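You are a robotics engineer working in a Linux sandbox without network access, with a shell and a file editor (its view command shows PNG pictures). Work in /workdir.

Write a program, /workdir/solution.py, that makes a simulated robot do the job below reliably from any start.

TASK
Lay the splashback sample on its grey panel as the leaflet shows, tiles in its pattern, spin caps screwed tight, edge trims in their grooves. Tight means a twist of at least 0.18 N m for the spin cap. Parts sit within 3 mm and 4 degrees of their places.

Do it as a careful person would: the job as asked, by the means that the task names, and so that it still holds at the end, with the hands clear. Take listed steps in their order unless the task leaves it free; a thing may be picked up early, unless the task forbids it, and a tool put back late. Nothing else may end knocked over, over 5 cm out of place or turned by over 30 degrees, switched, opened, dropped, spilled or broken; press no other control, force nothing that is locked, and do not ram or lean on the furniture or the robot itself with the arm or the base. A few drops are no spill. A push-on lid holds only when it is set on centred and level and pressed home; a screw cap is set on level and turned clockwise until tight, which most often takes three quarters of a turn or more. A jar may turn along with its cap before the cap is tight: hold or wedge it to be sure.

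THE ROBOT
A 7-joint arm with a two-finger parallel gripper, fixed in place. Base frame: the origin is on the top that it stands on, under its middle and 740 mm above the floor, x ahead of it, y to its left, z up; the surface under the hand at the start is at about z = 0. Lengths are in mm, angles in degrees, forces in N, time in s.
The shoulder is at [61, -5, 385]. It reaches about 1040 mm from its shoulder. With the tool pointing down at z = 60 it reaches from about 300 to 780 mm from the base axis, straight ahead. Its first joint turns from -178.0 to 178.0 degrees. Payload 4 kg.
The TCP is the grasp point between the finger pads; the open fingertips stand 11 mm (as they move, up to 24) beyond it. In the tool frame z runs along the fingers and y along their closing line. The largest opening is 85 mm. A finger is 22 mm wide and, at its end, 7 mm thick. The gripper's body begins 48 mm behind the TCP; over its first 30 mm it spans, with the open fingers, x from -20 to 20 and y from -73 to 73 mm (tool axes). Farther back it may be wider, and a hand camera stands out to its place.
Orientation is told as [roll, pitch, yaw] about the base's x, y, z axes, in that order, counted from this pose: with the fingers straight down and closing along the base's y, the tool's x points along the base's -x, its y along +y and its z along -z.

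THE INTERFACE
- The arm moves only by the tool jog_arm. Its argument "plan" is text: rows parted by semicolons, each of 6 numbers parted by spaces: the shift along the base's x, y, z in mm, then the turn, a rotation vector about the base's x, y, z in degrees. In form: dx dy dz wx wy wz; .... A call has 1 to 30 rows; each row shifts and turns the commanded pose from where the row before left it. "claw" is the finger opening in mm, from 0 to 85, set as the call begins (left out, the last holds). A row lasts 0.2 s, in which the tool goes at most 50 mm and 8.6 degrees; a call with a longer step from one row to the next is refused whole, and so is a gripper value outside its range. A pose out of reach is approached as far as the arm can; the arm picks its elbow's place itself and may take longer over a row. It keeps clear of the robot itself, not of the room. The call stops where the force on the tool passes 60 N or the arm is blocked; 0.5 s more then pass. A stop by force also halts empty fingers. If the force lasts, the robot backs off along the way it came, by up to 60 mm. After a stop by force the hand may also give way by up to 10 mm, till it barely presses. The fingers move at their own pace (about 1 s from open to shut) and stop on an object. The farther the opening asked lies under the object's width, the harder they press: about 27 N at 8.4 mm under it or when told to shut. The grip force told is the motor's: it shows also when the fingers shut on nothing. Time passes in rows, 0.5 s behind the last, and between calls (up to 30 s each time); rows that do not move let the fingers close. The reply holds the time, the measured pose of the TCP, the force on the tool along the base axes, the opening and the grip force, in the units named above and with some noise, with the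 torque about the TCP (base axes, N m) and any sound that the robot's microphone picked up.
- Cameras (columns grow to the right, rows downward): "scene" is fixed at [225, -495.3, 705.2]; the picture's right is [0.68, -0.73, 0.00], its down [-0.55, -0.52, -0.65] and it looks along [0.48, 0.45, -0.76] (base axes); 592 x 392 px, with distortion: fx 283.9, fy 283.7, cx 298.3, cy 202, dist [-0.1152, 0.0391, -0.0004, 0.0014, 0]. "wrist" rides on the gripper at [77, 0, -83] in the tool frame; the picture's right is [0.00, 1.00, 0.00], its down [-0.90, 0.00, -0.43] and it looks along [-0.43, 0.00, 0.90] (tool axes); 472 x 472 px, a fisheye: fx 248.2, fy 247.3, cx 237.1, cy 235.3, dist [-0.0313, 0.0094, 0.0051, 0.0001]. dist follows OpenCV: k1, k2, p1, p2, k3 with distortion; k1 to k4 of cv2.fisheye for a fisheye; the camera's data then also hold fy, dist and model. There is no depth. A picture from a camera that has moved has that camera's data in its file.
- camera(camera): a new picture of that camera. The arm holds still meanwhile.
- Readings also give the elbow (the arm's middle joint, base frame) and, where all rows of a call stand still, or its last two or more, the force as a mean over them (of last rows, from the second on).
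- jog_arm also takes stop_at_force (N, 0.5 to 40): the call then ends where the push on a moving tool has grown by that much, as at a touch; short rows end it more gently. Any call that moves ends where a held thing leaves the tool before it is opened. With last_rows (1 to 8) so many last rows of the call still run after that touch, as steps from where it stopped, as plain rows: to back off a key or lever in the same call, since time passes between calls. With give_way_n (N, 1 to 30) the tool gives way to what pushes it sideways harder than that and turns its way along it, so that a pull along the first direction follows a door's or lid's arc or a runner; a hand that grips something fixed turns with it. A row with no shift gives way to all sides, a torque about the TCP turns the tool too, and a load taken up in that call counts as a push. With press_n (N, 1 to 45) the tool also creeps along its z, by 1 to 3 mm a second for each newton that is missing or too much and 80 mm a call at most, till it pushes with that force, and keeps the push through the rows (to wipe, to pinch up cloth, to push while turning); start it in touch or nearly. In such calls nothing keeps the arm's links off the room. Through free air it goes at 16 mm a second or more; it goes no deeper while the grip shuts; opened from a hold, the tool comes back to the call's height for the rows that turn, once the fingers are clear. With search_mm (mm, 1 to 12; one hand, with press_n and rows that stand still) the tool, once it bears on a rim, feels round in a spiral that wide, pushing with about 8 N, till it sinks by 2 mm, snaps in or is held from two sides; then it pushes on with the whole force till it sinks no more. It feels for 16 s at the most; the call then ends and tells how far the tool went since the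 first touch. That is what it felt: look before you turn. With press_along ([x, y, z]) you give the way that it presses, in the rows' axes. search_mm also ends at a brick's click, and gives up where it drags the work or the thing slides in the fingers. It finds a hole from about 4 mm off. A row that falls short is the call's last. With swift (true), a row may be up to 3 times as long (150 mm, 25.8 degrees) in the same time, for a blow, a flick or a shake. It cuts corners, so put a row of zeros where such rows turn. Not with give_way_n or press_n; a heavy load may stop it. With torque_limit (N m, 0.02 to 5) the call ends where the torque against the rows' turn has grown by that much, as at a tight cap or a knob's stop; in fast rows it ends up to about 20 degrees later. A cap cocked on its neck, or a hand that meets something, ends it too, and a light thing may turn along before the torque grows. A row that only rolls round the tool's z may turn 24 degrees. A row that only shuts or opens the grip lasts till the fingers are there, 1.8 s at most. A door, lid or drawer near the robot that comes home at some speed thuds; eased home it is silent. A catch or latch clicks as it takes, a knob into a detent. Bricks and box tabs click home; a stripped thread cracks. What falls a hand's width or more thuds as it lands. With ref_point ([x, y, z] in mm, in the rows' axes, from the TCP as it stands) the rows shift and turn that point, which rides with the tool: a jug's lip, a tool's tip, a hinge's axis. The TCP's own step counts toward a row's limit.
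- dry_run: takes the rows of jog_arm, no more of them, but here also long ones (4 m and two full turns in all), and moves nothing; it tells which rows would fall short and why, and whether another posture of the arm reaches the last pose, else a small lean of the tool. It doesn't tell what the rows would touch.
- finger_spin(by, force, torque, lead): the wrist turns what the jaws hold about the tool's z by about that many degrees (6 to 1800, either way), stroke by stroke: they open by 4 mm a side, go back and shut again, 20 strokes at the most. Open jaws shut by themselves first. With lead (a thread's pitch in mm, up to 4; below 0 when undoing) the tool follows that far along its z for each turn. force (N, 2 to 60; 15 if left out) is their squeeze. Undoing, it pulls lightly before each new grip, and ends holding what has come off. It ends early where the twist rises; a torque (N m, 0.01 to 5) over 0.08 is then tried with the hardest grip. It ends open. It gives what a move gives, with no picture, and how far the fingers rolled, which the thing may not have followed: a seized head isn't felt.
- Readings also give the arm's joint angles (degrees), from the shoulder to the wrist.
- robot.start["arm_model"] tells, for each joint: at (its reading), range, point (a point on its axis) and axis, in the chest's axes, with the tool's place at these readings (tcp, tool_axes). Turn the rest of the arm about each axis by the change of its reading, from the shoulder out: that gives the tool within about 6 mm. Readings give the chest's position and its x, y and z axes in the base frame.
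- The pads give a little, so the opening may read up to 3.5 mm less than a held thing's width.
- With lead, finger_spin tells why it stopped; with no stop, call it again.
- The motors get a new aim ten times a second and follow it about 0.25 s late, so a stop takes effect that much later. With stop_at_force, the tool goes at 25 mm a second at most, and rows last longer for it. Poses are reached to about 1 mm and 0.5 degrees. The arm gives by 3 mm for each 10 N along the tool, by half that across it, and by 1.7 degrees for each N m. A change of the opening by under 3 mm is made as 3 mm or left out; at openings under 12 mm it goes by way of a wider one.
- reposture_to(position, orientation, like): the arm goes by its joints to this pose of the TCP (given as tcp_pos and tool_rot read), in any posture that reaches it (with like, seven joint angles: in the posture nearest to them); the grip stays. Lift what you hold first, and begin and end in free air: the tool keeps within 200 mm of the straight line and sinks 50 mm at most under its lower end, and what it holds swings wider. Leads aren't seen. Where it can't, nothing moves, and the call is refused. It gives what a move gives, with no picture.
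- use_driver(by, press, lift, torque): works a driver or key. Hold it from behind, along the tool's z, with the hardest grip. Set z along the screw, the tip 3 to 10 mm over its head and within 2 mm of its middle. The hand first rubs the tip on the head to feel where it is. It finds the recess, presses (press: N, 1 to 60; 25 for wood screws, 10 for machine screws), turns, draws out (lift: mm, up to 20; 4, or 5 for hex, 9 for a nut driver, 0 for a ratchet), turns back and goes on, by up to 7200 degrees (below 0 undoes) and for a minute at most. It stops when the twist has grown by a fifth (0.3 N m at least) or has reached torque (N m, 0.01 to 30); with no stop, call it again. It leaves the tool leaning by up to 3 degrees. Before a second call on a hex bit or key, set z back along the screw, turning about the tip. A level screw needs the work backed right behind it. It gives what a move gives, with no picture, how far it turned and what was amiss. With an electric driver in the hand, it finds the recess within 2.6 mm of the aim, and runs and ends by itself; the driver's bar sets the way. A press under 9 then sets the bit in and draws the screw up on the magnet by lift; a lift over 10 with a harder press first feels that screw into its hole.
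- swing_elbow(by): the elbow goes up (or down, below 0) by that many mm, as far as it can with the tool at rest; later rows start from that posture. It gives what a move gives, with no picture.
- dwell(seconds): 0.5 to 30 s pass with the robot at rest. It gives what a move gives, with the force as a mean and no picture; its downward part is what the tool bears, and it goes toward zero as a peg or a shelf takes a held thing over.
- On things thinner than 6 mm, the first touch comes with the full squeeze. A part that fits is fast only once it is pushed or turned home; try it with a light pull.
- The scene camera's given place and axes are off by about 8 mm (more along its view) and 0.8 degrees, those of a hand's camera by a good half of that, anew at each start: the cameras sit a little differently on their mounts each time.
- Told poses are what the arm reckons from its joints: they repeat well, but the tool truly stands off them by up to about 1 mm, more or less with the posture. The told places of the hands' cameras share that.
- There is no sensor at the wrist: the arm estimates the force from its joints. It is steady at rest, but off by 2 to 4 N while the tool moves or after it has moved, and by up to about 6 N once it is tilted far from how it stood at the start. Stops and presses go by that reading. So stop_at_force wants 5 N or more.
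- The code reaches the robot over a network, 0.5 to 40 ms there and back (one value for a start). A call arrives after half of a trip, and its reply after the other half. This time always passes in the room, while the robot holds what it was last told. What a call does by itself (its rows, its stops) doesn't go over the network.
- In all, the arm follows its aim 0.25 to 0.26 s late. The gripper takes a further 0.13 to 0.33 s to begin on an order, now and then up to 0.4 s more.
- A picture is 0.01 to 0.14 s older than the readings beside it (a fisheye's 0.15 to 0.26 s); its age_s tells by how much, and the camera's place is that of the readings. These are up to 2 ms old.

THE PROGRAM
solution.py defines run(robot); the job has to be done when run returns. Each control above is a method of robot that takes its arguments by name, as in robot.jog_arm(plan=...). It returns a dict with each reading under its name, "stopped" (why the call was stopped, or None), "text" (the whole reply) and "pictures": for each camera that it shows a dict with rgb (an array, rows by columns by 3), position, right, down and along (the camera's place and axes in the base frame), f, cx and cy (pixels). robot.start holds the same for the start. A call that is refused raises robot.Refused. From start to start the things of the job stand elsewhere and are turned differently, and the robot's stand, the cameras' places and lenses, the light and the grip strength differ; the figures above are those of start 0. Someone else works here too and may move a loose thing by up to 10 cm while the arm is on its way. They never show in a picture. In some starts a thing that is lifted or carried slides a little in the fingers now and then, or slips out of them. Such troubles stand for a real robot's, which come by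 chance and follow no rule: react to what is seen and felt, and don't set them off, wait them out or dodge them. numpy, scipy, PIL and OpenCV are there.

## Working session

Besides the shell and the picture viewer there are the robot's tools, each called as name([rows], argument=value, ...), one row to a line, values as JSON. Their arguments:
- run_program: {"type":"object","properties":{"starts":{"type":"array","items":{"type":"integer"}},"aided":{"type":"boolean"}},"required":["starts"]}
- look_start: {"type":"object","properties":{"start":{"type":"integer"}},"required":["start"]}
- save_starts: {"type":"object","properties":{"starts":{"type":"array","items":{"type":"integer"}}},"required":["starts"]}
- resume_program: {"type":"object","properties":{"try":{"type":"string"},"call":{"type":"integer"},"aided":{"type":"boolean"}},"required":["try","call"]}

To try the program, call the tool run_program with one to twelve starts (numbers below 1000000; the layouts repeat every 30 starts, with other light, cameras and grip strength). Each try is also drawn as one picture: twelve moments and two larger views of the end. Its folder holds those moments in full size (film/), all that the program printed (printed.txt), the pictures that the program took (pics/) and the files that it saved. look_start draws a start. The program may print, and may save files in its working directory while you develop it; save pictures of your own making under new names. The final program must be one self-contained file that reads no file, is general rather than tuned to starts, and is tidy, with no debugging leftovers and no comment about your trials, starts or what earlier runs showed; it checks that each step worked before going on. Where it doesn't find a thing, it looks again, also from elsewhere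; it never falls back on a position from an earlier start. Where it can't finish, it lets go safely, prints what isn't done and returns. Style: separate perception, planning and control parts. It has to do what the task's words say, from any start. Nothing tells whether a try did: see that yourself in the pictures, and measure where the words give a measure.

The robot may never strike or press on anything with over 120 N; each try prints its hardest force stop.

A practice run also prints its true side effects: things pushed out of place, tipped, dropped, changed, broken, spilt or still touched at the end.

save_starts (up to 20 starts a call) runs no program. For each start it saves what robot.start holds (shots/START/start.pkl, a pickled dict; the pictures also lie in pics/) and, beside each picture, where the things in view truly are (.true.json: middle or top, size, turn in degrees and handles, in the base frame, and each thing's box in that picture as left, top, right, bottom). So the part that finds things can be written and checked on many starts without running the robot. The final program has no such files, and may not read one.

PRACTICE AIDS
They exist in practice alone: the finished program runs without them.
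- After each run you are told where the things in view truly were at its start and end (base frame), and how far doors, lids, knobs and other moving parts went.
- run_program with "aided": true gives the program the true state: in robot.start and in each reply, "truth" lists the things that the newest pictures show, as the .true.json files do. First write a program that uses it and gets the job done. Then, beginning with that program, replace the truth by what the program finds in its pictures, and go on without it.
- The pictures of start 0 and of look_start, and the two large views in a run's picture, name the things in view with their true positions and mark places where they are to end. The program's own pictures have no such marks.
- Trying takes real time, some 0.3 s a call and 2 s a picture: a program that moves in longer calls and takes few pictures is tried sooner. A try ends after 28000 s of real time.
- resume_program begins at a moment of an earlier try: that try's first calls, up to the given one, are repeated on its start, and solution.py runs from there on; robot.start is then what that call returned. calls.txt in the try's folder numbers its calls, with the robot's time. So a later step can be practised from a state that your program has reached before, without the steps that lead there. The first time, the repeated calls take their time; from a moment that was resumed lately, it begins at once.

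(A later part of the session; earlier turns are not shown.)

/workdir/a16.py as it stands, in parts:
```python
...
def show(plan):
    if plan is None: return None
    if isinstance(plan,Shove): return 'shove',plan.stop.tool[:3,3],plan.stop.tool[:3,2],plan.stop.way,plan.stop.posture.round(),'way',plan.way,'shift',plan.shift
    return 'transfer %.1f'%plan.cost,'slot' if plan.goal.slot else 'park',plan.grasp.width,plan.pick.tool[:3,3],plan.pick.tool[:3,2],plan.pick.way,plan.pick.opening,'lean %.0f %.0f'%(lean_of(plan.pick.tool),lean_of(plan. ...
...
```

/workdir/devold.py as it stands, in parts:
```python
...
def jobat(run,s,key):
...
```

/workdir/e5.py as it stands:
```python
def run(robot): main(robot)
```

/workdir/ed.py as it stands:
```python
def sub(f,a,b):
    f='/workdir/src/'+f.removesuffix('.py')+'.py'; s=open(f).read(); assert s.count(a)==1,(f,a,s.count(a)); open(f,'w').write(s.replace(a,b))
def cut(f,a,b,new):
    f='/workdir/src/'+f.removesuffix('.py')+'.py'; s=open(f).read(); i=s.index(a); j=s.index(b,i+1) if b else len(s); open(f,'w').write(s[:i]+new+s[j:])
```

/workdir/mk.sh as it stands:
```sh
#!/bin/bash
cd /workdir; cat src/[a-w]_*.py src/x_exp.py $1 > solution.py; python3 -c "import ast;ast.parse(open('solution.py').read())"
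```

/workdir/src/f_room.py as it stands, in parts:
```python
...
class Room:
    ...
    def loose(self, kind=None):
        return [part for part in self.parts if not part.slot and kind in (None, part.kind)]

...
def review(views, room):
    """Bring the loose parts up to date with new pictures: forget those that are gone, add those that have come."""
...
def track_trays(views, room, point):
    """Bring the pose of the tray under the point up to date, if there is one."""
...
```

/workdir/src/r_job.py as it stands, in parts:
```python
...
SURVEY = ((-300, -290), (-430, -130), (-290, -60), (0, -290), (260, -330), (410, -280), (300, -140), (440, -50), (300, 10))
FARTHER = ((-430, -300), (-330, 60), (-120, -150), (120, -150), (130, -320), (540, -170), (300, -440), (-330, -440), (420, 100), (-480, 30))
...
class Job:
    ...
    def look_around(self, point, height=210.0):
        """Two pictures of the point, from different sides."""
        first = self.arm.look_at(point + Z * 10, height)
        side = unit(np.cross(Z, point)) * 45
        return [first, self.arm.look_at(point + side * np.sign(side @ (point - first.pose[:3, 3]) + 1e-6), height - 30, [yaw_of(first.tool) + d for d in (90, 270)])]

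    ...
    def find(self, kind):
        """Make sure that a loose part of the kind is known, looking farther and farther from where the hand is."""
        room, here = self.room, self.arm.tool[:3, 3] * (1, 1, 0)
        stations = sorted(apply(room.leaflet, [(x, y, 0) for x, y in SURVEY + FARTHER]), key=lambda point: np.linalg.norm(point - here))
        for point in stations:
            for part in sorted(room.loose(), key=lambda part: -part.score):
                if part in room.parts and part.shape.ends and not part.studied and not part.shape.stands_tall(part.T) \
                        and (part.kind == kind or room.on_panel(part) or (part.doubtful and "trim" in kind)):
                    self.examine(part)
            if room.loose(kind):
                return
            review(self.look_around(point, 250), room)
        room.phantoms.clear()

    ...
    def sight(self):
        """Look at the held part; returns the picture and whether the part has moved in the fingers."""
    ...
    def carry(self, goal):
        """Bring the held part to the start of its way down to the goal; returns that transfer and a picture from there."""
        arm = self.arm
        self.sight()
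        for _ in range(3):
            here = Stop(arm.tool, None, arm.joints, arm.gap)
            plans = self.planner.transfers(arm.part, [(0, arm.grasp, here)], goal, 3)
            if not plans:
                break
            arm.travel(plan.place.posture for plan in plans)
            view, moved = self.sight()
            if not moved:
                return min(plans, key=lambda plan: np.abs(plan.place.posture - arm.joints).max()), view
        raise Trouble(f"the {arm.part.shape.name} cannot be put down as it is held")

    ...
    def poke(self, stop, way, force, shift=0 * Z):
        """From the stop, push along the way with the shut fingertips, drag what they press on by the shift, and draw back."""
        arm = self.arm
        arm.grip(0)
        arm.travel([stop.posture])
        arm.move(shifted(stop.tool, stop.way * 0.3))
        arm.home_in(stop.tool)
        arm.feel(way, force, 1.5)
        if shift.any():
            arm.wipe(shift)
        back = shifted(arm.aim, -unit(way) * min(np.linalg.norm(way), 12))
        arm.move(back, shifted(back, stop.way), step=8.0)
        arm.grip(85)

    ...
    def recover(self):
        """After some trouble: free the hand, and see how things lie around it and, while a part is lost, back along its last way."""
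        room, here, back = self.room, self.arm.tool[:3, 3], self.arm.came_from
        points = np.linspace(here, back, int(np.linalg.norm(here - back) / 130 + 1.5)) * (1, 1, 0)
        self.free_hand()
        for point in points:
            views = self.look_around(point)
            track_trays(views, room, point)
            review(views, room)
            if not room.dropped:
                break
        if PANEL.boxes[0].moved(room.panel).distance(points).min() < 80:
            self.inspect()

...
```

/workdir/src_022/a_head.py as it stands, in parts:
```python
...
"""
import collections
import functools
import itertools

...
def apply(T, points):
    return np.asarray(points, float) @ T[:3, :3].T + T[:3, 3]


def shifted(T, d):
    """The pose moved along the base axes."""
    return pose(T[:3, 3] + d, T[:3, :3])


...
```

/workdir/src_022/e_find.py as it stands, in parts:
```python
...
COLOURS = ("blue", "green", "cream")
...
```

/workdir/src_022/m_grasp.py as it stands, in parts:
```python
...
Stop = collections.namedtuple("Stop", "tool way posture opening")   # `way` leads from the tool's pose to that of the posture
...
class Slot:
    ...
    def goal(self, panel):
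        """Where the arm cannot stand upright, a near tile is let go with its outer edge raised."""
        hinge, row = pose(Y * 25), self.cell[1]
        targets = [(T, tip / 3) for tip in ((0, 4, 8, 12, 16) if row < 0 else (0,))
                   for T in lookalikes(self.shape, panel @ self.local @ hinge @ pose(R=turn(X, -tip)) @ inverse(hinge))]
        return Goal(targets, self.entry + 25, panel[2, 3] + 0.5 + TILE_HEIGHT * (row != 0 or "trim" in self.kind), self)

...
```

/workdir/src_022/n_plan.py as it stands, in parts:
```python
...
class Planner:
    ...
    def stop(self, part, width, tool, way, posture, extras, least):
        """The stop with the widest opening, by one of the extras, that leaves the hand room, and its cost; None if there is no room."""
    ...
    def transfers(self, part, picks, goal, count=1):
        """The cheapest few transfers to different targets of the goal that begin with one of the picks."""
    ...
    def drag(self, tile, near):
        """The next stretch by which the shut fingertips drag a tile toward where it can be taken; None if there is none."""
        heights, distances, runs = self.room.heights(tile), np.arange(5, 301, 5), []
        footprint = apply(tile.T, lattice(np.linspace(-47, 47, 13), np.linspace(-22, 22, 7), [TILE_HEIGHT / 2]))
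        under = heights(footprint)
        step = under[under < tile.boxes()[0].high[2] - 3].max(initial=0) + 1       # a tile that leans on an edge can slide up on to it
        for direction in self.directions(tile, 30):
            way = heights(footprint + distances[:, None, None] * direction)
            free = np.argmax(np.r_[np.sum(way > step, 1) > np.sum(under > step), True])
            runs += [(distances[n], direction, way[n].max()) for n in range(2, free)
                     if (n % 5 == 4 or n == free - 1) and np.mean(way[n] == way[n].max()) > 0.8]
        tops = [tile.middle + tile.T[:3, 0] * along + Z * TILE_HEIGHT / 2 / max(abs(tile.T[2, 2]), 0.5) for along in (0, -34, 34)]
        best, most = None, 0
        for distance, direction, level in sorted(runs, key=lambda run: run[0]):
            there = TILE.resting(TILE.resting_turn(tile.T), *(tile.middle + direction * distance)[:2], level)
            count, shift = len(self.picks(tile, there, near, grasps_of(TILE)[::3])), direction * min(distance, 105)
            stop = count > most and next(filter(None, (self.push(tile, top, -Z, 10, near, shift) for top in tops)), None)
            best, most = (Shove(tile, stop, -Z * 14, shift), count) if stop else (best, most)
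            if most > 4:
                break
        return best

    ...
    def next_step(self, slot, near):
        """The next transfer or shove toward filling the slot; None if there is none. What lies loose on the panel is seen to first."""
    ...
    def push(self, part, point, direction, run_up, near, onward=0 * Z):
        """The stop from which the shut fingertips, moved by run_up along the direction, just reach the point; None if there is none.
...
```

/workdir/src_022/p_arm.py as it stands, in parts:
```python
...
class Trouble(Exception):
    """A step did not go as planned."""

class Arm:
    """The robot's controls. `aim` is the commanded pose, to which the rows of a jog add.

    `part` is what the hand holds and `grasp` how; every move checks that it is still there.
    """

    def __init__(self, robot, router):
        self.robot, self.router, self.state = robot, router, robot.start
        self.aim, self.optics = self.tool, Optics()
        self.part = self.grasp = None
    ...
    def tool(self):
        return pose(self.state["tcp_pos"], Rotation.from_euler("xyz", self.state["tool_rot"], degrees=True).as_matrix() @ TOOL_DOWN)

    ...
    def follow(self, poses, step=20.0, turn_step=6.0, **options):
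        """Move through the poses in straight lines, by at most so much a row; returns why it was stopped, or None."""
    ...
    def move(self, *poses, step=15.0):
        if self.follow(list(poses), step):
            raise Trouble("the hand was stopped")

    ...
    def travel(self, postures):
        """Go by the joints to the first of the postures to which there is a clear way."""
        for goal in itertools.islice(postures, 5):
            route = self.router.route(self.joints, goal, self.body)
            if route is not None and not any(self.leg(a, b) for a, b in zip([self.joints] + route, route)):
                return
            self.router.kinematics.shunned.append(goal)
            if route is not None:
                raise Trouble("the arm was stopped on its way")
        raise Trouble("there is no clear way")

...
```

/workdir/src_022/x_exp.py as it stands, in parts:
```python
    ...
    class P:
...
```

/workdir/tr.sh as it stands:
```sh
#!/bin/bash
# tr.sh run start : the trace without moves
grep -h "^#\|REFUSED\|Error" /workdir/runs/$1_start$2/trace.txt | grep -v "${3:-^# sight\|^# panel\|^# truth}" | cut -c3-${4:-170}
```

View /workdir/runs/022_start234/film.png

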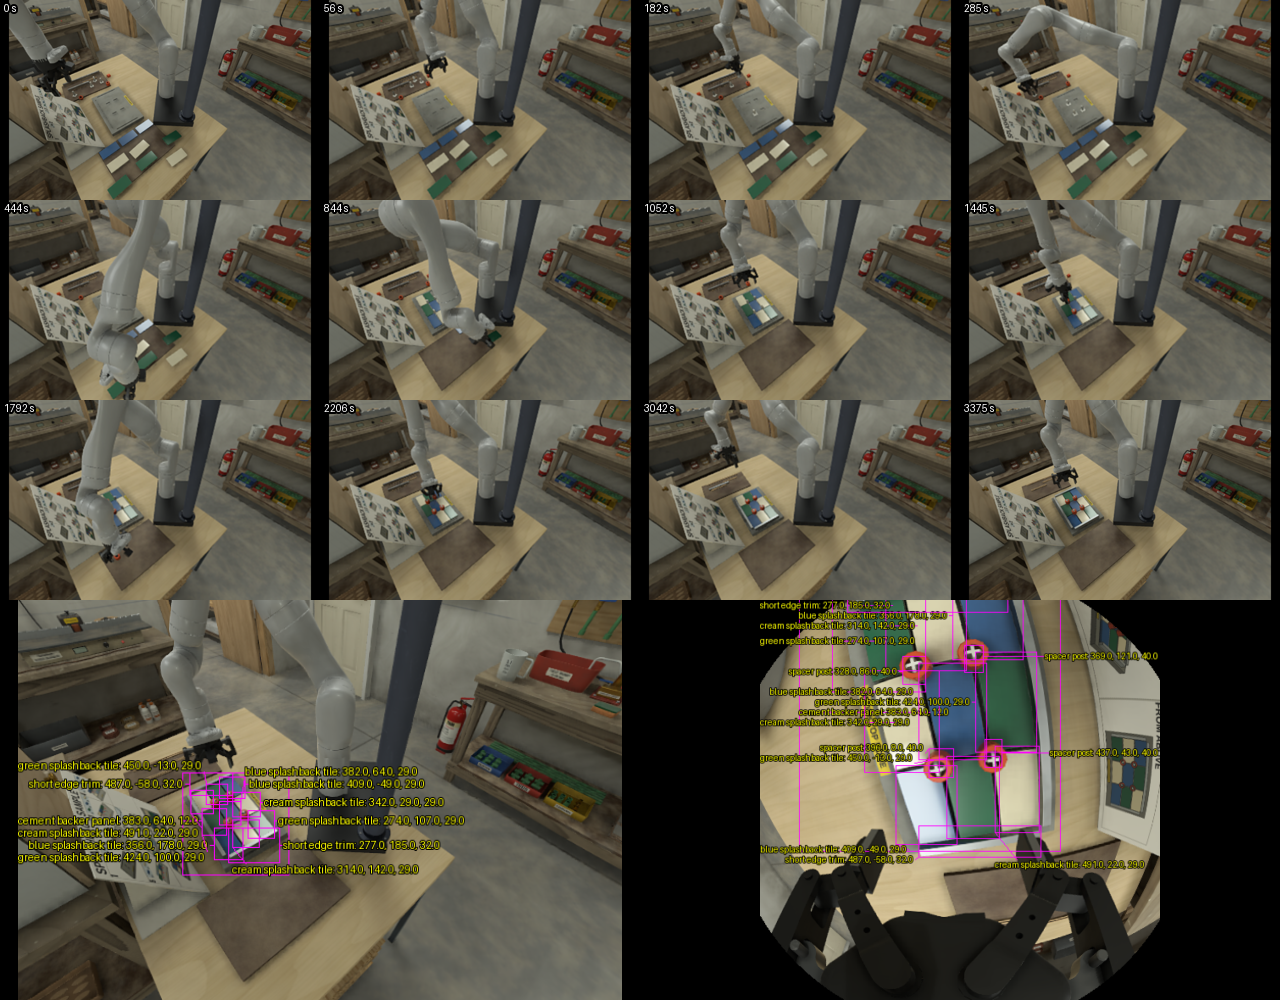

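```bash
cd /workdir; for s in 223 231; do echo == $s; ./tr.sh 022 $s "^# sight\|^# panel\|^# lowered\|^# inserted" 150 | awk '/===== near left tile/{f=1} /===== near right tile/{f=0} f' ; done; echo == 234;  ./tr.sh 022 234 "^# stroke\|^# panel\|^# lowered\|^# cap" 150 | awk '/===== near left cap/{f=1} /===== end/{f=0} f'
```

```text
== 223
===== near left tile 495
examined green True 0.77 [506.84 619.11  11.27] 13.55 T[508.0, 619.0, 12.0] y-4 t15
TROUBLE the hand was stopped
===== near left tile 547
===== near left tile 556
examined green True 0.67 [507.21 622.18  11.24] 14.16 T[508.0, 623.0, 11.0] y0 t14
TROUBLE the hand was stopped
===== near left tile 572
===== near left tile 581
examined green True 0.80 [506.92 623.38  11.34] 13.79 T[508.0, 624.0, 11.0] y0 t14
TROUBLE the hand was stopped
===== near left tile 598
===== near left tile 607
plan 13.29 park 54.25 52.00 50
pick green [522.52 631.57   9.3 ] 10.06 0.82 [ 6.75 -0.37  0.18  0.22  1.21  0.36] T[524.0, 632.0, 10.0] y0 t11
TROUBLE the tile cannot be taken as planned
===== near left tile 616
===== near left tile 625
plan 12.80 park 44.85 44.00 50
pick green [522.79 631.42  10.03] 10.98 0.64 [0. 0. 0. 0. 0. 0.] T[524.0, 632.0, 10.0] y0 t11
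put down green [296.97 469.04  14.  ] T[297.0, 468.0, 42.0] y-180 t1
===== near left tile 653
plan 5.30 slot 0.00 0.00 50
pick green [296.11 468.52  14.  ] 0.00 0.76 [-0.86 -0.51  0.   -0.   -0.    0.2 ] T[297.0, 469.0, 14.0] y-180 t0
RESULT near left tile 0.67 [-0.05 -0.65  0.   -0.    0.    0.19] [295.24 265.98  29.  ] T[296.0, 266.0, 29.0] y92 t0
===== near left tile 688
nudge None None
== 231
===== near left tile 633
examined green True 0.63 [554.5  595.34  11.84] 15.00 T[555.0, 595.0, 11.0] y-84 t16
TROUBLE the hand was stopped
===== near left tile 654
===== near left tile 663
examined green True 0.62 [554.98 594.97  11.28] 14.55 T[555.0, 595.0, 11.0] y-84 t15
TROUBLE the hand was stopped
===== near left tile 679
===== near left tile 688
examined green True 0.50 [554.38 595.05  11.08] 15.11 T[554.0, 595.0, 11.0] y-87 t15
TROUBLE the hand was stopped
===== near left tile 701
===== near left tile 710
plan 5.78 slot 0.00 0.00 50
pick green [514.83 568.13  14.  ] 0.00 0.71 [ 0.16 -0.01  0.   -0.    0.   -0.06] T[514.0, 568.0, 14.0] y-86 t0
RESULT near left tile 0.64 [ 0.58 -0.04  0.    0.    0.    0.1 ] [245.48 274.18  29.  ] T[245.0, 274.0, 29.0] y-85 t0
===== near left tile 746
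nudge None None
== 234
===== near left cap 875
plan 10.53 park 30.00 60.00 27.30
pick cap [ 541.65 -277.19   13.2 ] 90.00 0.53 [-0.85 -0.    0.   -0.    0.   -0.63] None
sight 0.43 [-0.46  0.19 -0.26  0.01  0.08  0.03]
sight 0.45 [ 4.1  -0.11 11.15 -0.01 31.35 -0.  ]
sight 0.46 [-1.21  0.06 -3.39 -0.01 -1.15 -0.01]
sight 0.44 [-0.44  0.24 -0.14  0.02  0.06  0.  ]
put down cap [ 427.83 -216.53   12.4 ] None
===== near left cap 904
plan 3.39 slot 10.00 10.00 27.30
pick cap [ 442.02 -213.71   12.4 ] 0.00 0.51 [14.2   2.82  0.    0.    0.    1.92] None
sight 0.55 [-1.26 -0.07  1.61 -0.   -3.2   0.  ]
sight 0.54 [-0.31 -0.11 -0.05  0.    0.02 -0.  ]
sight 0.53 [ 0.01  0.16  0.06 -0.01 -0.08  0.  ]
sight 0.46 [-0.17  0.34  0.07  0.07 -0.02 -0.01]
inserted [-0.38 -1.26 -0.96 -0.22  0.31  0.16] None
TROUBLE the cap does not catch on the thread: it is upside down
===== near left cap 931
sight 0.55 [ 0.17 -0.36  0.02  0.01 -0.1  -0.  ]
sight 0.58 [ 0.05 -0.05  0.01  0.01 -0.07 -0.  ]
sight 0.41 [-1.61  0.02 -0.24  0.02 -0.04 -0.  ]
sight 0.47 [-0.47  0.17 -0.01  0.01 -0.04 -0.  ]
put down cap [234.22 402.12  21.93] None
===== near left cap 978
examined short trim False 0.44 [251.33 189.09  12.5 ] 0.00 None
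plan 10.52 park 45.00 45.00 27.30
pick cap [236.03 392.18  22.2 ] 90.00 0.47 [0. 0. 0. 0. 0. 0.] None
sight 0.31 [ 1.62  0.31 -2.6   0.03  1.96  0.03]
TROUBLE the cap cannot be put down as it is held
===== near left cap 1006
sight 0.30 [0.34 0.18 0.05 0.01 0.01 0.01]
sight 0.30 [ 0.01  0.02  0.   -0.01  0.03 -0.01]
sight 0.52 [-5.37 -0.72  4.66 -0.08 -5.04 -0.09]
sight 0.50 [-0.16  0.13 -0.03  0.02  0.04  0.02]
sight 0.55 [ 0.14 -0.11 -0.07 -0.01 -0.02 -0.02]
put down cap [287.46 384.23  19.68] None
===== near left cap 1041
plan 2.63 slot 0.00 0.00 27.30
pick cap [286.27 385.36  21.4 ] 0.00 0.77 [-0.04 -0.22  0.    0.    0.   -0.54] None
sight 0.56 [-0.46  0.48 -0.01  0.08 -0.03  0.  ]
sight 0.60 [-0.17 -0.53  0.02 -0.1  -0.13 -0.  ]
sight 0.61 [-0.16 -0.16  0.06 -0.04 -0.16 -0.  ]
sight 0.53 [-0.06  0.2   0.12  0.02 -0.13  0.  ]
inserted [ 0.49 -0.28 11.48 -0.17  0.33  0.18] None
===== near left cap 1075
===== near right cap 1146
plan 9.63 park 30.00 30.00 27.30
pick cap [859.92 -40.3   13.2 ] 90.00 0.60 [-0.52 -0.26  0.    0.   -0.   -1.88] None
sight 0.48 [-0.91 -0.03 -0.08  0.01  0.06 -0.01]
sight 0.49 [ 0.29  0.    0.19  0.01 -0.04 -0.02]
sight 0.52 [-0.1   0.02  0.08  0.   -0.   -0.01]
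put down cap [ 428.   -217.39   13.2 ] None
===== near right cap 1178
plan 9.00 park 30.00 60.00 27.30
pick cap [ 428.08 -217.33   13.2 ] 90.00 0.54 [ 0.07  0.05  0.   -0.    0.   -0.05] None
sight 0.53 [ 0.19  0.26 -1.41  0.03  1.9   0.06]
TROUBLE the cap cannot be put down as it is held
===== near right cap 1193
sight 0.53 [-0.35 -0.15 -0.16 -0.    0.03 -0.  ]
sight 0.55 [-0.04 -0.01 -0.12  0.01 -0.01  0.02]
TROUBLE the cap cannot be put down as it is held
===== near right cap 1198
sight 0.54 [ 0.02 -0.04 -0.06  0.01  0.    0.03]
sight 0.54 [ 0.02 -0.03 -0.04  0.01 -0.    0.02]
 REFUSED reposture_to [ 401. -156.   87.] [-51.  49.  -0. 128.  95. -32.  -1.] it found no way there; nothing moved
 REFUSED reposture_to [ 401. -156.   87.] [-51.  49.  -0. 128.  95. -32.  -1.] it found no way there; nothing moved
sight 0.55 [ 0.33  0.1   0.02  0.   -0.19  0.01]
sight 0.55 [-0.05 -0.03 -0.05 -0.01 -0.16 -0.01]
put down cap [ 427.91 -217.05   12.85] None
===== near right cap 1241
plan 0.79 slot 0.00 0.00 27.30
pick cap [ 428.6  -215.99   12.4 ] 0.00 0.67 [-0.17  0.08  0.    0.    0.    1.65] None
sight 0.56 [-0.41  0.38 -0.04  0.03 -0.11  0.  ]
sight 0.50 [-0.12 -0.3  -0.05 -0.04 -0.02 -0.  ]
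sight 0.54 [ 0.2   0.06  0.01  0.01 -0.04 -0.  ]
sight 0.47 [-0.18 -0.11 -0.04  0.04 -0.06  0.  ]
inserted [ 0.16 -0.14 11.88  0.05 -0.05  0.03] None
===== near right cap 1271
===== long trim 1341
examined short trim True 0.65 [ 733.37 -120.75   22.5 ] 0.00 T[733.0, -120.0, 23.0] y39 t0
examined long trim True 0.62 [ 752.96 -223.32   22.5 ] 0.00 None
plan 3.61 slot 0.00 0.00 12
pick long trim [ 752.73 -223.15   22.5 ] 0.00 0.62 [-0.23  0.17  0.    0.    0.    0.08] None
sight 0.51 [ 0.17  0.54  0.02  0.07 -0.02 -0.32]
sight 0.74 [ 0.01 -0.17  0.02 -0.05 -0.03  0.18]
touch [-0.99  0.11 -0.59 -0.22  0.06  0.06] [453.31 127.9   24.  ] T[454.0, 127.0, 36.0] y131 t0
sight 0.81 [ 0.16 -0.17  0.01 -0.04 -0.01 -0.07]
inserted [ 0.3   0.55 -0.01 -0.04 -0.19 -0.11] T[447.0, 120.0, 32.0] y131 t0
examined long trim True 0.66 [447.47 120.61  31.5 ] 0.00 None
RESULT long trim 0.66 [ 0.45  0.25  0.    0.    0.   -0.06] [447.47 120.61  31.5 ] None
===== long trim 1417
===== left trim 1417
plan 3.95 slot 0.00 0.00 12
pick short trim [ 733.06 -120.52   22.5 ] 0.00 0.65 [-0.31  0.23  0.   -0.    0.   -0.1 ] T[733.0, -120.0, 23.0] y39 t0
sight 0.51 [ 0.26  0.07  0.01  0.04 -0.01 -0.35]
sight 0.54 [ 0.02  0.27  0.01 -0.01 -0.01  0.28]
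touch [-0.31 -0.16 -0.79  0.17 -0.08 -0.07] [270.65 192.02  24.  ] T[271.0, 192.0, 36.0] y41 t0
sight 0.62 [ 0.05  0.21  0.01  0.01 -0.01 -0.12]
inserted [-0.18 -0.07  0.09  0.11  0.01  0.13] T[277.0, 185.0, 32.0] y41 t0
examined short trim True 0.66 [276.62 185.57  31.5 ] 0.00 T[277.0, 185.0, 32.0] y41 t0
RESULT left trim 0.66 [ 0.2  -0.41  0.   -0.    0.    0.11] [276.62 185.57  31.5 ] T[277.0, 185.0, 32.0] y41 t0
===== left trim 1471
===== right trim 1471
TROUBLE there is no clear way
===== right trim 1514
===== right trim 1523
TROUBLE there is no clear way
===== right trim 1565
===== right trim 1574
TROUBLE there is no clear way
===== right trim 1616
===== right trim 1634
examined short trim False 0.39 [224.11 101.6   34.32] 43.97 None
examined short trim True 0.53 [ 740.57 -140.03   15.  ] 90.00 T[741.0, -140.0, 15.0] y39 t90
examined short trim True 0.53 [ 740.42 -140.02   15.  ] 90.00 T[741.0, -140.0, 15.0] y39 t90
shoved short trim [58.05 47.48  0.  ] [0. 0. 0.] [(array([796.1, -97.1,  15. ]), 'T[796.0, -97.0, 15.0] y40 t90')]
===== right trim 1721
examined short trim True 0.47 [796.06 -97.27  15.  ] 90.00 T[796.0, -97.0, 15.0] y40 t90
plan 25.33 park 32.00 58.00 25.00
pick short trim [796.43 -96.33  15.  ] 90.00 0.47 [ 0.37  0.93  0.    0.   -0.   -0.01] T[796.0, -97.0, 15.0] y40 t90
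sight 0.51 [-0.2   0.45 -0.01  0.05 -0.05 -0.12]
 REFUSED reposture_to [629. -73. 129.] [  4.  47.   0. 111. -74. -23. -13.] it found no way there; nothing moved
sight 0.48 [-0.31 -0.34 -0.01 -0.02  0.   -0.03]
sight 0.52 [-0.02 -0.41 -0.06  0.   -0.02  0.1 ]
put down short trim [ 587.13 -164.12   87.  ] T[586.0, -164.0, 116.0] y-5 t90
===== right trim 1761
plan 9.85 slot 70.00 20.00 12
pick short trim [ 586.35 -163.28   87.  ] 90.00 0.47 [-0.79  0.84  0.    0.    0.    0.  ] T[586.0, -164.0, 87.0] y-10 t90
sight 0.39 [-0.24  0.65 -0.    0.11  0.    0.03]
sight 0.49 [-1.07  0.14  0.01  0.14 -0.   -0.45]
touch [-0.06  0.14 -0.73  0.18  0.1  -0.21] [493.59 -63.48  24.  ] T[494.0, -65.0, 36.0] y-139 t1
sight 0.56 [ 0.1  -0.4   0.01 -0.07 -0.01 -0.02]
inserted [-0.04 -0.14  0.63 -0.02 -0.01 -0.05] T[487.0, -58.0, 32.0] y-139 t1
examined short trim True 0.65 [486.46 -57.43  31.5 ] 0.00 T[487.0, -58.0, 32.0] y-139 t0
RESULT right trim 0.65 [-0.57  0.23  0.    0.   -0.   -0.15] [486.46 -57.43  31.5 ] T[487.0, -58.0, 32.0] y-139 t0
===== right trim 1814
```

```bash
cd /workdir; awk '/===== right trim 1471/{f=1} /===== right trim 1523/{f=0} f' runs/022_start234/trace.txt | grep -v "^   pic" | cut -c1-150 | tail -32; for s in 219 236; do echo == $s; grep -v "^   pic" runs/022_start$s/trace.txt | grep -B5 -A2 "TROUBLE there is no" | cut -c1-170; done; cat src/l_route.py
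```

```text
# ===== right trim 1471
   1472 repo 2598.0 [259.3, 207.1, 177.2] [-0.2, -0.1, 150.1] F [-0.8, -0.2, -1.0] M -0.11 g 85.1 0.0 [46, 22, 0, 134, 0, 24, -75]   
   1475 repo 2602.8 [344.3, 275.2, 137.2] [0.1, 0.1, 60.1] F [0.4, -0.6, -0.2] M -0.08 g 85.1 0.0 [61, 38, 24, 116, -29, 32, -136]   
   1478 repo 2606.3 [230.6, 419.0, 177.2] [0.0, 0.1, 120.0] F [0.6, 0.3, 0.1] M -0.12 g 85.1 0.0 [69, 36, 2, 103, -2, 41, -126]   
   1481 repo 2613.1 [238.3, 287.1, 137.3] [0.0, 0.0, -150.1] F [-0.6, 0.4, -0.4] M -0.01 g 85.1 0.1 [57, 32, -1, 127, 2, 21, -30]   
   1484 repo 2624.4 [166.6, 236.3, 176.7] [-0.1, -0.1, 29.8] F [-0.7, 1.0, 0.1] M -0.16 g 85.1 0.1 [67, 20, 1, 139, -1, 21, 145]   
   1487 repo 2628.9 [140.1, 254.0, 137.0] [0.1, 0.2, 89.7] F [-0.5, -0.4, 0.6] M -0.1 g 85.1 0.0 [50, 33, -30, 138, 52, 20, 144]   
   1490 repo 2636.9 [349.6, -82.2, 177.2] [-0.1, 0.2, -60.0] F [0.4, 0.9, -0.5] M -0.06 g 85.1 0.1 [-18, 24, -2, 131, 2, 26, 134]   
   1493 repo 2652.8 [376.1, -21.0, 136.9] [-0.2, 0.1, 30.3] F [-0.7, -0.1, 0.2] M -0.01 g 85.1 0.0 [-4, 31, 0, 130, 0, 18, -146]   
   1496 repo 2681.4 [335.0, 191.3, 155.3] [0.0, 0.3, 165.1] F [-1.0, -0.6, 0.3] M -0.16 g 85.1 0.0 [35, 29, 0, 127, 0, 24, -50]   
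   1497 repo 2686.8 [159.5, 335.2, 176.8] [0.1, -0.2, -60.2] F [1.5, 0.6, 0.1] M 0.04 g 85.1 0.0 [72, 27, -2, 123, 2, 30, 44]   
   1500 repo 2692.8 [145.0, 453.6, 137.2] [-0.2, 0.0, 29.5] F [-0.6, 0.8, 1.0] M -0.06 g 85.1 0.0 [77, 41, -3, 103, 4, 36, 127]   
   1503 repo 2699.4 [326.1, 388.5, 177.3] [-0.1, 0.1, -89.9] F [0.2, 0.7, 0.4] M -0.1 g 85.1 0.0 [54, 38, -1, 100, 1, 43, 34]   
   1506 repo 2706.5 [213.0, 491.4, 136.7] [0.0, -0.2, -179.5] F [0.7, -0.5, 0.7] M 0.05 g 85.1 0.0 [73, 46, 1, 92, -1, 43, -71]   
   1509 repo 2718.5 [39.6, 349.3, 176.7] [0.0, 0.1, 60.1] F [-0.7, 1.2, -0.9] M -0.03 g 85.1 0.1 [70, 32, -32, 122, 30, 34, 117]   
   1512 repo 2721.7 [122.8, 281.8, 137.1] [0.2, 0.2, 0.0] F [-1.5, 0.2, -0.2] M 0.11 g 85.1 0.0 [75, 30, -2, 136, 2, 15, 101]   
# TROUBLE there is no clear way
# ===== right trim 1514
   1515 jog_ 2727.9 [122.6, 281.9, 137.1] [0.2, 0.2, 0.2] F [-1.4, 0.2, -0.2] M 0.11 g 85.1 0.0  {'claw': 85.0}   
   1516 jog_ 2728.6 [122.6, 281.9, 137.1] [0.2, 0.2, 0.2] F [-1.4, 0.2, -0.2] M 0.12 g 85.1 0.0     
   1517 jog_ 2729.3 [122.6, 281.9, 137.1] [0.2, 0.2, 0.2] F [-1.4, 0.2, -0.1] M 0.11 g 85.1 0.1  {'claw': 85.0}   
   1518 repo 2730.8 [189.0, 243.5, 137.1] [-0.1, 0.1, -30.2] F [0.1, 0.7, -1.1] M 0.03 g 85.1 0.0 [60, 29, -3, 138, 5, 13, 83]   
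   1521 repo 2735.1 [202.2, 330.5, 96.9] [0.1, 0.2, 60.0] F [-1.0, -0.2, 0.7] M 0.06 g 85.1 0.1 [51, 42, -21, 123, 40, 22, 134]   
== 219
   1356 jog_ 2634.9 [537.7, -249.0, 195.4] [-0.1, -58.1, -135.0] F [-4.0, 0.0, 3.5] M 0.34 g 85.2 0.1  {'claw': 85.0}   
# put down long trim [ 480.8 -306.7  150. ] T[480.0, -305.0, 179.0] y-172 t90
# ===== long trim 1356
# plan 10.54 slot 58.00 32.00 12
   1357 jog_ 2638.2 [537.7, -249.0, 195.4] [-0.1, -58.1, -135.1] F [-4.0, -0.1, 3.5] M 0.31 g 85.2 0.2  {'claw': 85.0}   
# TROUBLE there is no clear way
# ===== long trim 1357
   1358 jog_ 2639.8 [537.7, -249.0, 195.4] [-0.1, -58.1, -135.1] F [-4.0, 0.0, 3.5] M 0.32 g 85.2 0.0  {'claw': 85.0}   
== 236
   1487 repo 2767.5 [78.5, 278.5, 177.3] [-0.1, -0.2, 0.1] F [0.7, -1.5, -1.6] M 0.19 g 85.3 0.1 [60, 26, -34, 134, 33, 28, 59]   
   1490 repo 2773.6 [46.9, 355.0, 136.4] [0.3, 0.0, 89.8] F [0.1, -3.2, 0.7] M 0.11 g 84.7 0.2 [73, 37, -26, 123, 34, 28, 144]   
   1493 repo 2778.9 [379.5, 172.1, 151.5] [-2.2, 1.0, -0.3] F [1.2, 0.0, 0.5] M 0.24 g 85.3 0.1 [20, 34, -13, 119, 17, 31, 134]   
   1494 repo 2782.0 [382.8, -209.4, 177.5] [0.0, 0.3, -90.0] F [1.1, -1.8, -0.6] M 0.05 g 85.3 0.1 [-34, 30, -2, 116, 1, 34, 122]   
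   1497 repo 2789.0 [320.7, -89.6, 137.3] [0.0, 0.1, -179.8] F [0.6, -0.8, 0.8] M 0.07 g 85.3 0.1 [-19, 29, 1, 138, -2, 13, 21]   
# TROUBLE there is no clear way
# ===== right trim 1499
   1500 jog_ 2799.5 [320.8, -89.7, 137.3] [0.0, 0.1, -179.7] F [0.8, -0.8, 0.9] M 0.06 g 85.3 0.1  {'claw': 85.0}   


@functools.lru_cache(None)
def hand_points(gap, step):
    boxes = hand_boxes(gap)
    return np.concatenate([box.surface(step if box.high[2] > -15 else 2.5 * step) for box in boxes])


ARM_RADIUS = 65.0
JOINT_COST = np.array([1, 1, 1.5, 1, 1.5, 1.5, 0.7]) / 200


class Router:
    """Finds postures for tool poses, and ways between them that keep clear of the room."""

    def __init__(self, kinematics, room):
        self.kinematics, self.room = kinematics, room

    def options(self, tools, near):
        """For each tool pose its cheapest posture, coming from the joint angles `near`, and the cost."""
        q, strain = self.kinematics.postures(tools)
        cost = strain + np.abs(q - near) @ JOINT_COST
        pick = np.arange(len(q)), cost.argmin(1)
        return q[pick], cost[pick]

    def clearances(self, q, body):
        """For each row of joint angles, the clearance of the arm and of the points `body` on its tool."""
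        obstacles, tall = self.room.obstacles(), self.room.tall_things()
        for tool, link, mast in zip(self.kinematics.forward(q)[0], self.kinematics.links(q), self.kinematics.from_mast(q)):
            yield min(clearance(apply(tool, body), obstacles), clearance(link, tall, 100) - ARM_RADIUS, mast - 75)

    def _clear(self, way, body):
        """Whether the way keeps its distance from all things; near its ends it may be as close as the ends are."""
        q = np.concatenate([np.linspace(a, b, int(np.abs(b - a).max() / 3) + 2) for a, b in zip(way, way[1:])])
        first, last = self.clearances(q[[0, -1]], body)
        steps = np.arange(len(q))
        gain = 2 * np.maximum(steps - 1.5, 0)
        needed = np.minimum(18, np.minimum(first - 2 + gain, last - 2 + gain[::-1]))
        order = np.argsort(steps % 4, kind="stable")
        return all(gap >= least for gap, least in zip(self.clearances(q[order], body), needed[order]))

    def _via(self, q, body, level, radius=None):
        """A posture near q with the body above the level, and the tool upright at that distance from the base if one is given; as a list."""
        T = self.kinematics.forward(q[None])[0][0]
        if radius:
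            T = pointing_down(unit(T[:3, 3] * (1, 1, 0)) * radius + Z * T[2, 3], np.degrees(np.arctan2(-T[0, 1], T[1, 1])))
        rise = max(0, level - apply(T, body)[:, 2].min())
        if not radius and rise < 3:
            return [q]
        found, cost = self.options(shifted(T, Z * rise), q)
        return [found[0]] if np.isfinite(cost[0]) else []

    def _exit(self, q, body):
        """The postures that lead from q to where the hand is free to rise: out from under the robot's foot plate, if need be."""
        T = self.kinematics.forward(q[None])[0][0]
        steps = [turn(Z, a) @ unit(T[:3, 3] * (1, 1, 0)) * d for d in (35, 70, 110) for a in (0, 40, -40, 80, -80)]
        found, cost = self.options(np.array([shifted(T, step + Z * 4) for step in steps]), q)
        ways = [[q]] + [[q, out] for out in found[np.isfinite(cost)]]
        return next((way for way in ways if self._clear(way + (self._via(way[-1], body, 180) or way[-1:]), body)), [q])

    def _ways(self, a, b, body):
        """Ways from a to b, the low ones first: what slips from the fingers there does not fall far."""
        yield [a, b]
        leave, arrive = self._exit(a, body), self._exit(b, body)[::-1]
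        a, b = leave[-1], arrive[0]
        for level in (55, 84, 105, 135, 200, 290, 370):
            up, down = self._via(a, body, level), self._via(b, body, level)
            for shares, radii in (((), [None]), ((0.33, 0.67), [None]), ((0.5,), (480, 400, 340)), ((0.25,), (480, 400)),
                                  ((0.2, 0.7), (400, 340)), ((0, 1), [400]), ((0, 0.5, 1), (400, 340, 480))):
                for radius in radii:
                    yield leave + up + [q for share in shares for q in self._via(a + (b - a) * share, body, level, radius)] + down + arrive

    def route(self, a, b, body):
        """Postures that lead from a to b in short legs, or None."""
        for way in self._ways(a, b, body):
            if self._clear(way, body):
                legs = [(p, q) for p, q in zip(way, way[1:]) if np.abs(q - p).max() > 0.01]
                return [stop for p, q in legs for stop in np.linspace(p, q, int(np.abs(q - p)[:6].max() / 70) + 2)[1:]]
        return None

    def viewpoints(self, point, height, near, body, yaws=None):
        """Postures that put the camera about `height` over the point, with the tool near one of the yaws; the best first."""
        outward = unit((point - self.kinematics.shoulder) * (1, 1, 0))
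        tools, penalty = [], []
        for turned, rise, out, lean in itertools.product(range(-150, 181, 30), (0, 50, 110), (0, 70, -70, 150), (0, 20)):
            yaw = turned + (yaws[0] if yaws else 0)
            R = turn(np.cross(Z, outward), lean) @ turn(Z, yaw) @ TOOL_DOWN
            tools.append(pose(point + Z * (height + rise) + outward * out - R @ CAMERA, R))
            off = min(abs((yaw - wanted + 180) % 360 - 180) for wanted in yaws or [yaw])
            penalty.append(rise / 35 + abs(out) / 50 + lean / 12 + off / 25)
        q, cost = self.options(np.array(tools), near)
        cost += penalty
        return (q[k] for k in np.argsort(cost) if np.isfinite(cost[k]) and next(self.clearances(q[k, None], body)) >= 22)
```

```bash
cd /workdir; head -30 src/a_head.py; cat > /tmp/e.py <<'E'
from ed import *
sub('p_arm','''class Arm:
''','''class NoWay(Trouble):
    """The arm has not moved, because no clear way was found."""


class Arm:
''')
sub('p_arm','raise Trouble("there is no clear way")','raise NoWay("there is no clear way")')
sub('r_job','''        room, here = self.room, self.arm.tool[:3, 3] * (1, 1, 0)
        stations = sorted(apply(room.leaflet, [(x, y, 0) for x, y in SURVEY + FARTHER]), key=lambda point: np.linalg.norm(point - here))
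''','''        room, (_, tray) = self.room, self.room.trays[kind not in COLOURS]
        origin = self.arm.tool if any(part.kind == kind for part in room.dropped) else tray
        stations = sorted(apply(room.leaflet, [(x, y, 0) for x, y in SURVEY + FARTHER]), key=lambda point: np.hypot(*(point - origin[:3, 3])[:2]))
''')
sub('r_job','looking farther and farther from where the hand is."""','looking farther and farther from its tray or from where it was lost."""')
sub('r_job','''            review(self.look_around(point, 250), room)
''','''            with contextlib.suppress(NoWay):
                review(self.look_around(point, 250), room)
''')
sub('r_job','''        for point in points:
            views = self.look_around(point)
            track_trays(views, room, point)
            review(views, room)
            if not room.dropped:
''','''        for point in points:
            with contextlib.suppress(NoWay):
                views = self.look_around(point)
                track_trays(views, room, point)
                review(views, room)
            if not room.dropped:
''')
sub('r_job','''        arm.move(back, shifted(back, stop.way), step=8.0)
''','''        arm.follow([back, shifted(back, stop.way)], 8.0)
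''')
sub('r_job','''        arm = self.arm
        self.sight()
        for _ in range(3):
            here = Stop(arm.tool, None, arm.joints, arm.gap)
            plans = self.planner.transfers(arm.part, [(0, arm.grasp, here)], goal, 3)
            if not plans:
''','''        arm, planned = self.arm, self.arm.grasp
        moved = self.sight()[1]
        for _ in range(3):
            here = Stop(arm.tool, None, arm.joints, arm.gap)
            plans = self.planner.transfers(arm.part, [(0, arm.grasp, here)], goal, 3)
            if not (plans or moved or goal.slot):
                plans = self.planner.transfers(arm.part, [(0, planned, here)], goal, 3)
            if not plans:
''')
sub('n_plan','''        for distance, direction, level in sorted(runs, key=lambda run: run[0]):
''','''        top = tile.T[:3, 2] * np.sign(tile.T[2, 2])     # downhill the fingertips tend to slide off, so that comes last
        for distance, direction, level in sorted(runs, key=lambda run: (run[1] @ top > 0.07, run[0])):
''')
sub('n_plan','''stop = count > most and next(filter(None, (self.push(tile, top, -Z, 10, near, shift) for top in tops)), None)''','''stop = count > most and next(filter(None, (self.push(tile, spot, -Z, 10, near, shift) for spot in spots)), None)''')
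sub('n_plan','''        tops = [tile.middle +''','''        spots = [tile.middle +''')
sub('a_head','import collections\n','import collections\nimport contextlib\n')
E
PYTHONPATH=. python3 /tmp/e.py; grep -n "COLOURS =" src/*.py; cat a16.py | head -30
```

```text
"""Lay the splashback sample: posts, three rows of tiles, spin caps, edge trims.

Lengths are in mm, angles in degrees, poses are 4 x 4 matrices in the base frame.
The file has five parts: geometry, perception, planning, control and the job itself.
"""
import collections
import functools
import itertools

import cv2
import numpy as np
from scipy import ndimage
from scipy.optimize import least_squares, linear_sum_assignment
from scipy.spatial.transform import Rotation

# ======================================================================== geometry

X, Y, Z = np.eye(3)
TOOL_DOWN = np.diag([-1.0, 1.0, -1.0])


def unit(v):
    v = np.asarray(v, float)
    return v / (np.linalg.norm(v, axis=-1, keepdims=True) + 1e-12)


def turn(axis, degrees=1.0):
    """Rotation matrix for the rotation vector axis * degrees."""
    return Rotation.from_rotvec(np.asarray(axis, float) * degrees, degrees=True).as_matrix()

src/e_find.py:117:COLOURS = ("blue", "green", "cream")
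from dev import *
def show(plan):
    if plan is None: return None
    if isinstance(plan,Shove): return 'shove',plan.stop.tool[:3,3],plan.stop.tool[:3,2],plan.stop.way,plan.stop.posture.round(),'way',plan.way,'shift',plan.shift
    return 'transfer %.1f'%plan.cost,'slot' if plan.goal.slot else 'park',plan.grasp.width,plan.pick.tool[:3,3],plan.pick.tool[:3,2],plan.pick.way,plan.pick.opening,'lean %.0f %.0f'%(lean_of(plan.pick.tool),lean_of(plan.place.tool))
if __name__=='__main__':
  for s,key in ((196,'near left tile'),(183,'near right post')):
    job=jobat('021',s,key); r=job.room; P=job.planner; near=np.array([60,40,0,120,0,20,0.])
    slot=next(x for x in job.slots if x.name==key)
    for k in range(4):
        t0=time.time(); plan=P.next_step(slot,near); print(s,show(plan),round(time.time()-t0),'s')
        if plan is None: break
        q=plan.stop.posture if isinstance(plan,Shove) else plan.pick.posture
        print('  route',P.router.route(near,q,hand_points(0 if isinstance(plan,Shove) else 85,11.0)) is not None)
        if not isinstance(plan,Shove): break
        plan.part.T=shifted(plan.part.T,(plan.way+plan.shift)*(1,1,0))
    del job
```

```bash
cd /workdir; cat > a22.py <<'E'
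from a16 import *
for s,key in ((223,'near left tile'),(231,'near left tile')):
    job=jobat('022',s,key); r=job.room; P=job.planner; near=np.array([60,40,0,120,0,20,0.])
    slot=next(x for x in job.slots if x.name==key)
    t0=time.time(); plan=P.next_step(slot,near); print(s,show(plan),plan.part.T[:3,2],round(time.time()-t0),'s')
    del job
E
python3 a22.py; ./mk.sh e5.py; rm -rf src_023; cp -r src src_023; df -h /workdir | tail -1
```

```text
/dev/vda        252G   18G   64G  22% /Traceback (most recent call last):
  File "/workdir/a22.py", line 5, in <module>
    t0=time.time(); plan=P.next_step(slot,near); print(s,show(plan),plan.part.T[:3,2],round(time.time()-t0),'s')
                                                                    ^^^^^^^^^
AttributeError: 'NoneType' object has no attribute 'part'
```

```bash
cd /workdir; cat > a22.py <<'E'
from a16 import *
for s,key in ((223,'near left tile'),(231,'near left tile')):
    job=jobat('022',s,key); r=job.room; P=job.planner; near=np.array([60,40,0,120,0,20,0.])
    slot=next(x for x in job.slots if x.name==key)
    print(slot.kind,[(p.kind,p.middle,p.T[:3,2]) for p in r.loose(slot.kind)])
    t0=time.time(); plan=P.next_step(slot,near); print(s,show(plan),round(time.time()-t0),'s')
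    print(show(P.drag(r.loose(slot.kind)[0],near)) if r.loose(slot.kind) else None)
    del job
E
python3 a22.py; sed -n '/def drag/,/return best/p' src/n_plan.py; grep -n "^# survey" runs/022_start223/trace.txt
```

```text
green []
223 None 0 s
None
green [('green', array([554.42, 596.04,  12.06]), array([0.27, 0.02, 0.96]))]
231 ('shove', array([555.13, 596.12,  52.81]), array([ 0.26,  0.03, -0.97]), array([-13.3 ,  -1.62,  50.  ]), array([55., 76., -0., 30., 12., 64., 37.]), 'way', array([ -0.,  -0., -14.]), 'shift', array([-39.95, -30.06,   0.  ])) 3 s
('shove', array([555.13, 596.12,  52.81]), array([ 0.26,  0.03, -0.97]), array([-13.3 ,  -1.62,  50.  ]), array([55., 76., -0., 30., 12., 64., 37.]), 'way', array([ -0.,  -0., -14.]), 'shift', array([-39.95, -30.06,   0.  ]))
    def drag(self, tile, near):
        """The next stretch by which the shut fingertips drag a tile toward where it can be taken; None if there is none."""
        heights, distances, runs = self.room.heights(tile), np.arange(5, 301, 5), []
        footprint = apply(tile.T, lattice(np.linspace(-47, 47, 13), np.linspace(-22, 22, 7), [TILE_HEIGHT / 2]))
        under = heights(footprint)
        step = under[under < tile.boxes()[0].high[2] - 3].max(initial=0) + 1       # a tile that leans on an edge can slide up on to it
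        for direction in self.directions(tile, 30):
            way = heights(footprint + distances[:, None, None] * direction)
            free = np.argmax(np.r_[np.sum(way > step, 1) > np.sum(under > step), True])
            runs += [(distances[n], direction, way[n].max()) for n in range(2, free)
                     if (n % 5 == 4 or n == free - 1) and np.mean(way[n] == way[n].max()) > 0.8]
        spots = [tile.middle + tile.T[:3, 0] * along + Z * TILE_HEIGHT / 2 / max(abs(tile.T[2, 2]), 0.5) for along in (0, -34, 34)]
        best, most = None, 0
        top = tile.T[:3, 2] * np.sign(tile.T[2, 2])     # downhill the fingertips tend to slide off, so that comes last
        for distance, direction, level in sorted(runs, key=lambda run: (run[1] @ top > 0.07, run[0])):
            there = TILE.resting(TILE.resting_turn(tile.T), *(tile.middle + direction * distance)[:2], level)
            count, shift = len(self.picks(tile, there, near, grasps_of(TILE)[::3])), direction * min(distance, 105)
            stop = count > most and next(filter(None, (self.push(tile, spot, -Z, 10, near, shift) for spot in spots)), None)
            best, most = (Shove(tile, stop, -Z * 14, shift), count) if stop else (best, most)
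            if most > 4:
                break
        return best
38:# survey {'green': 1}
```

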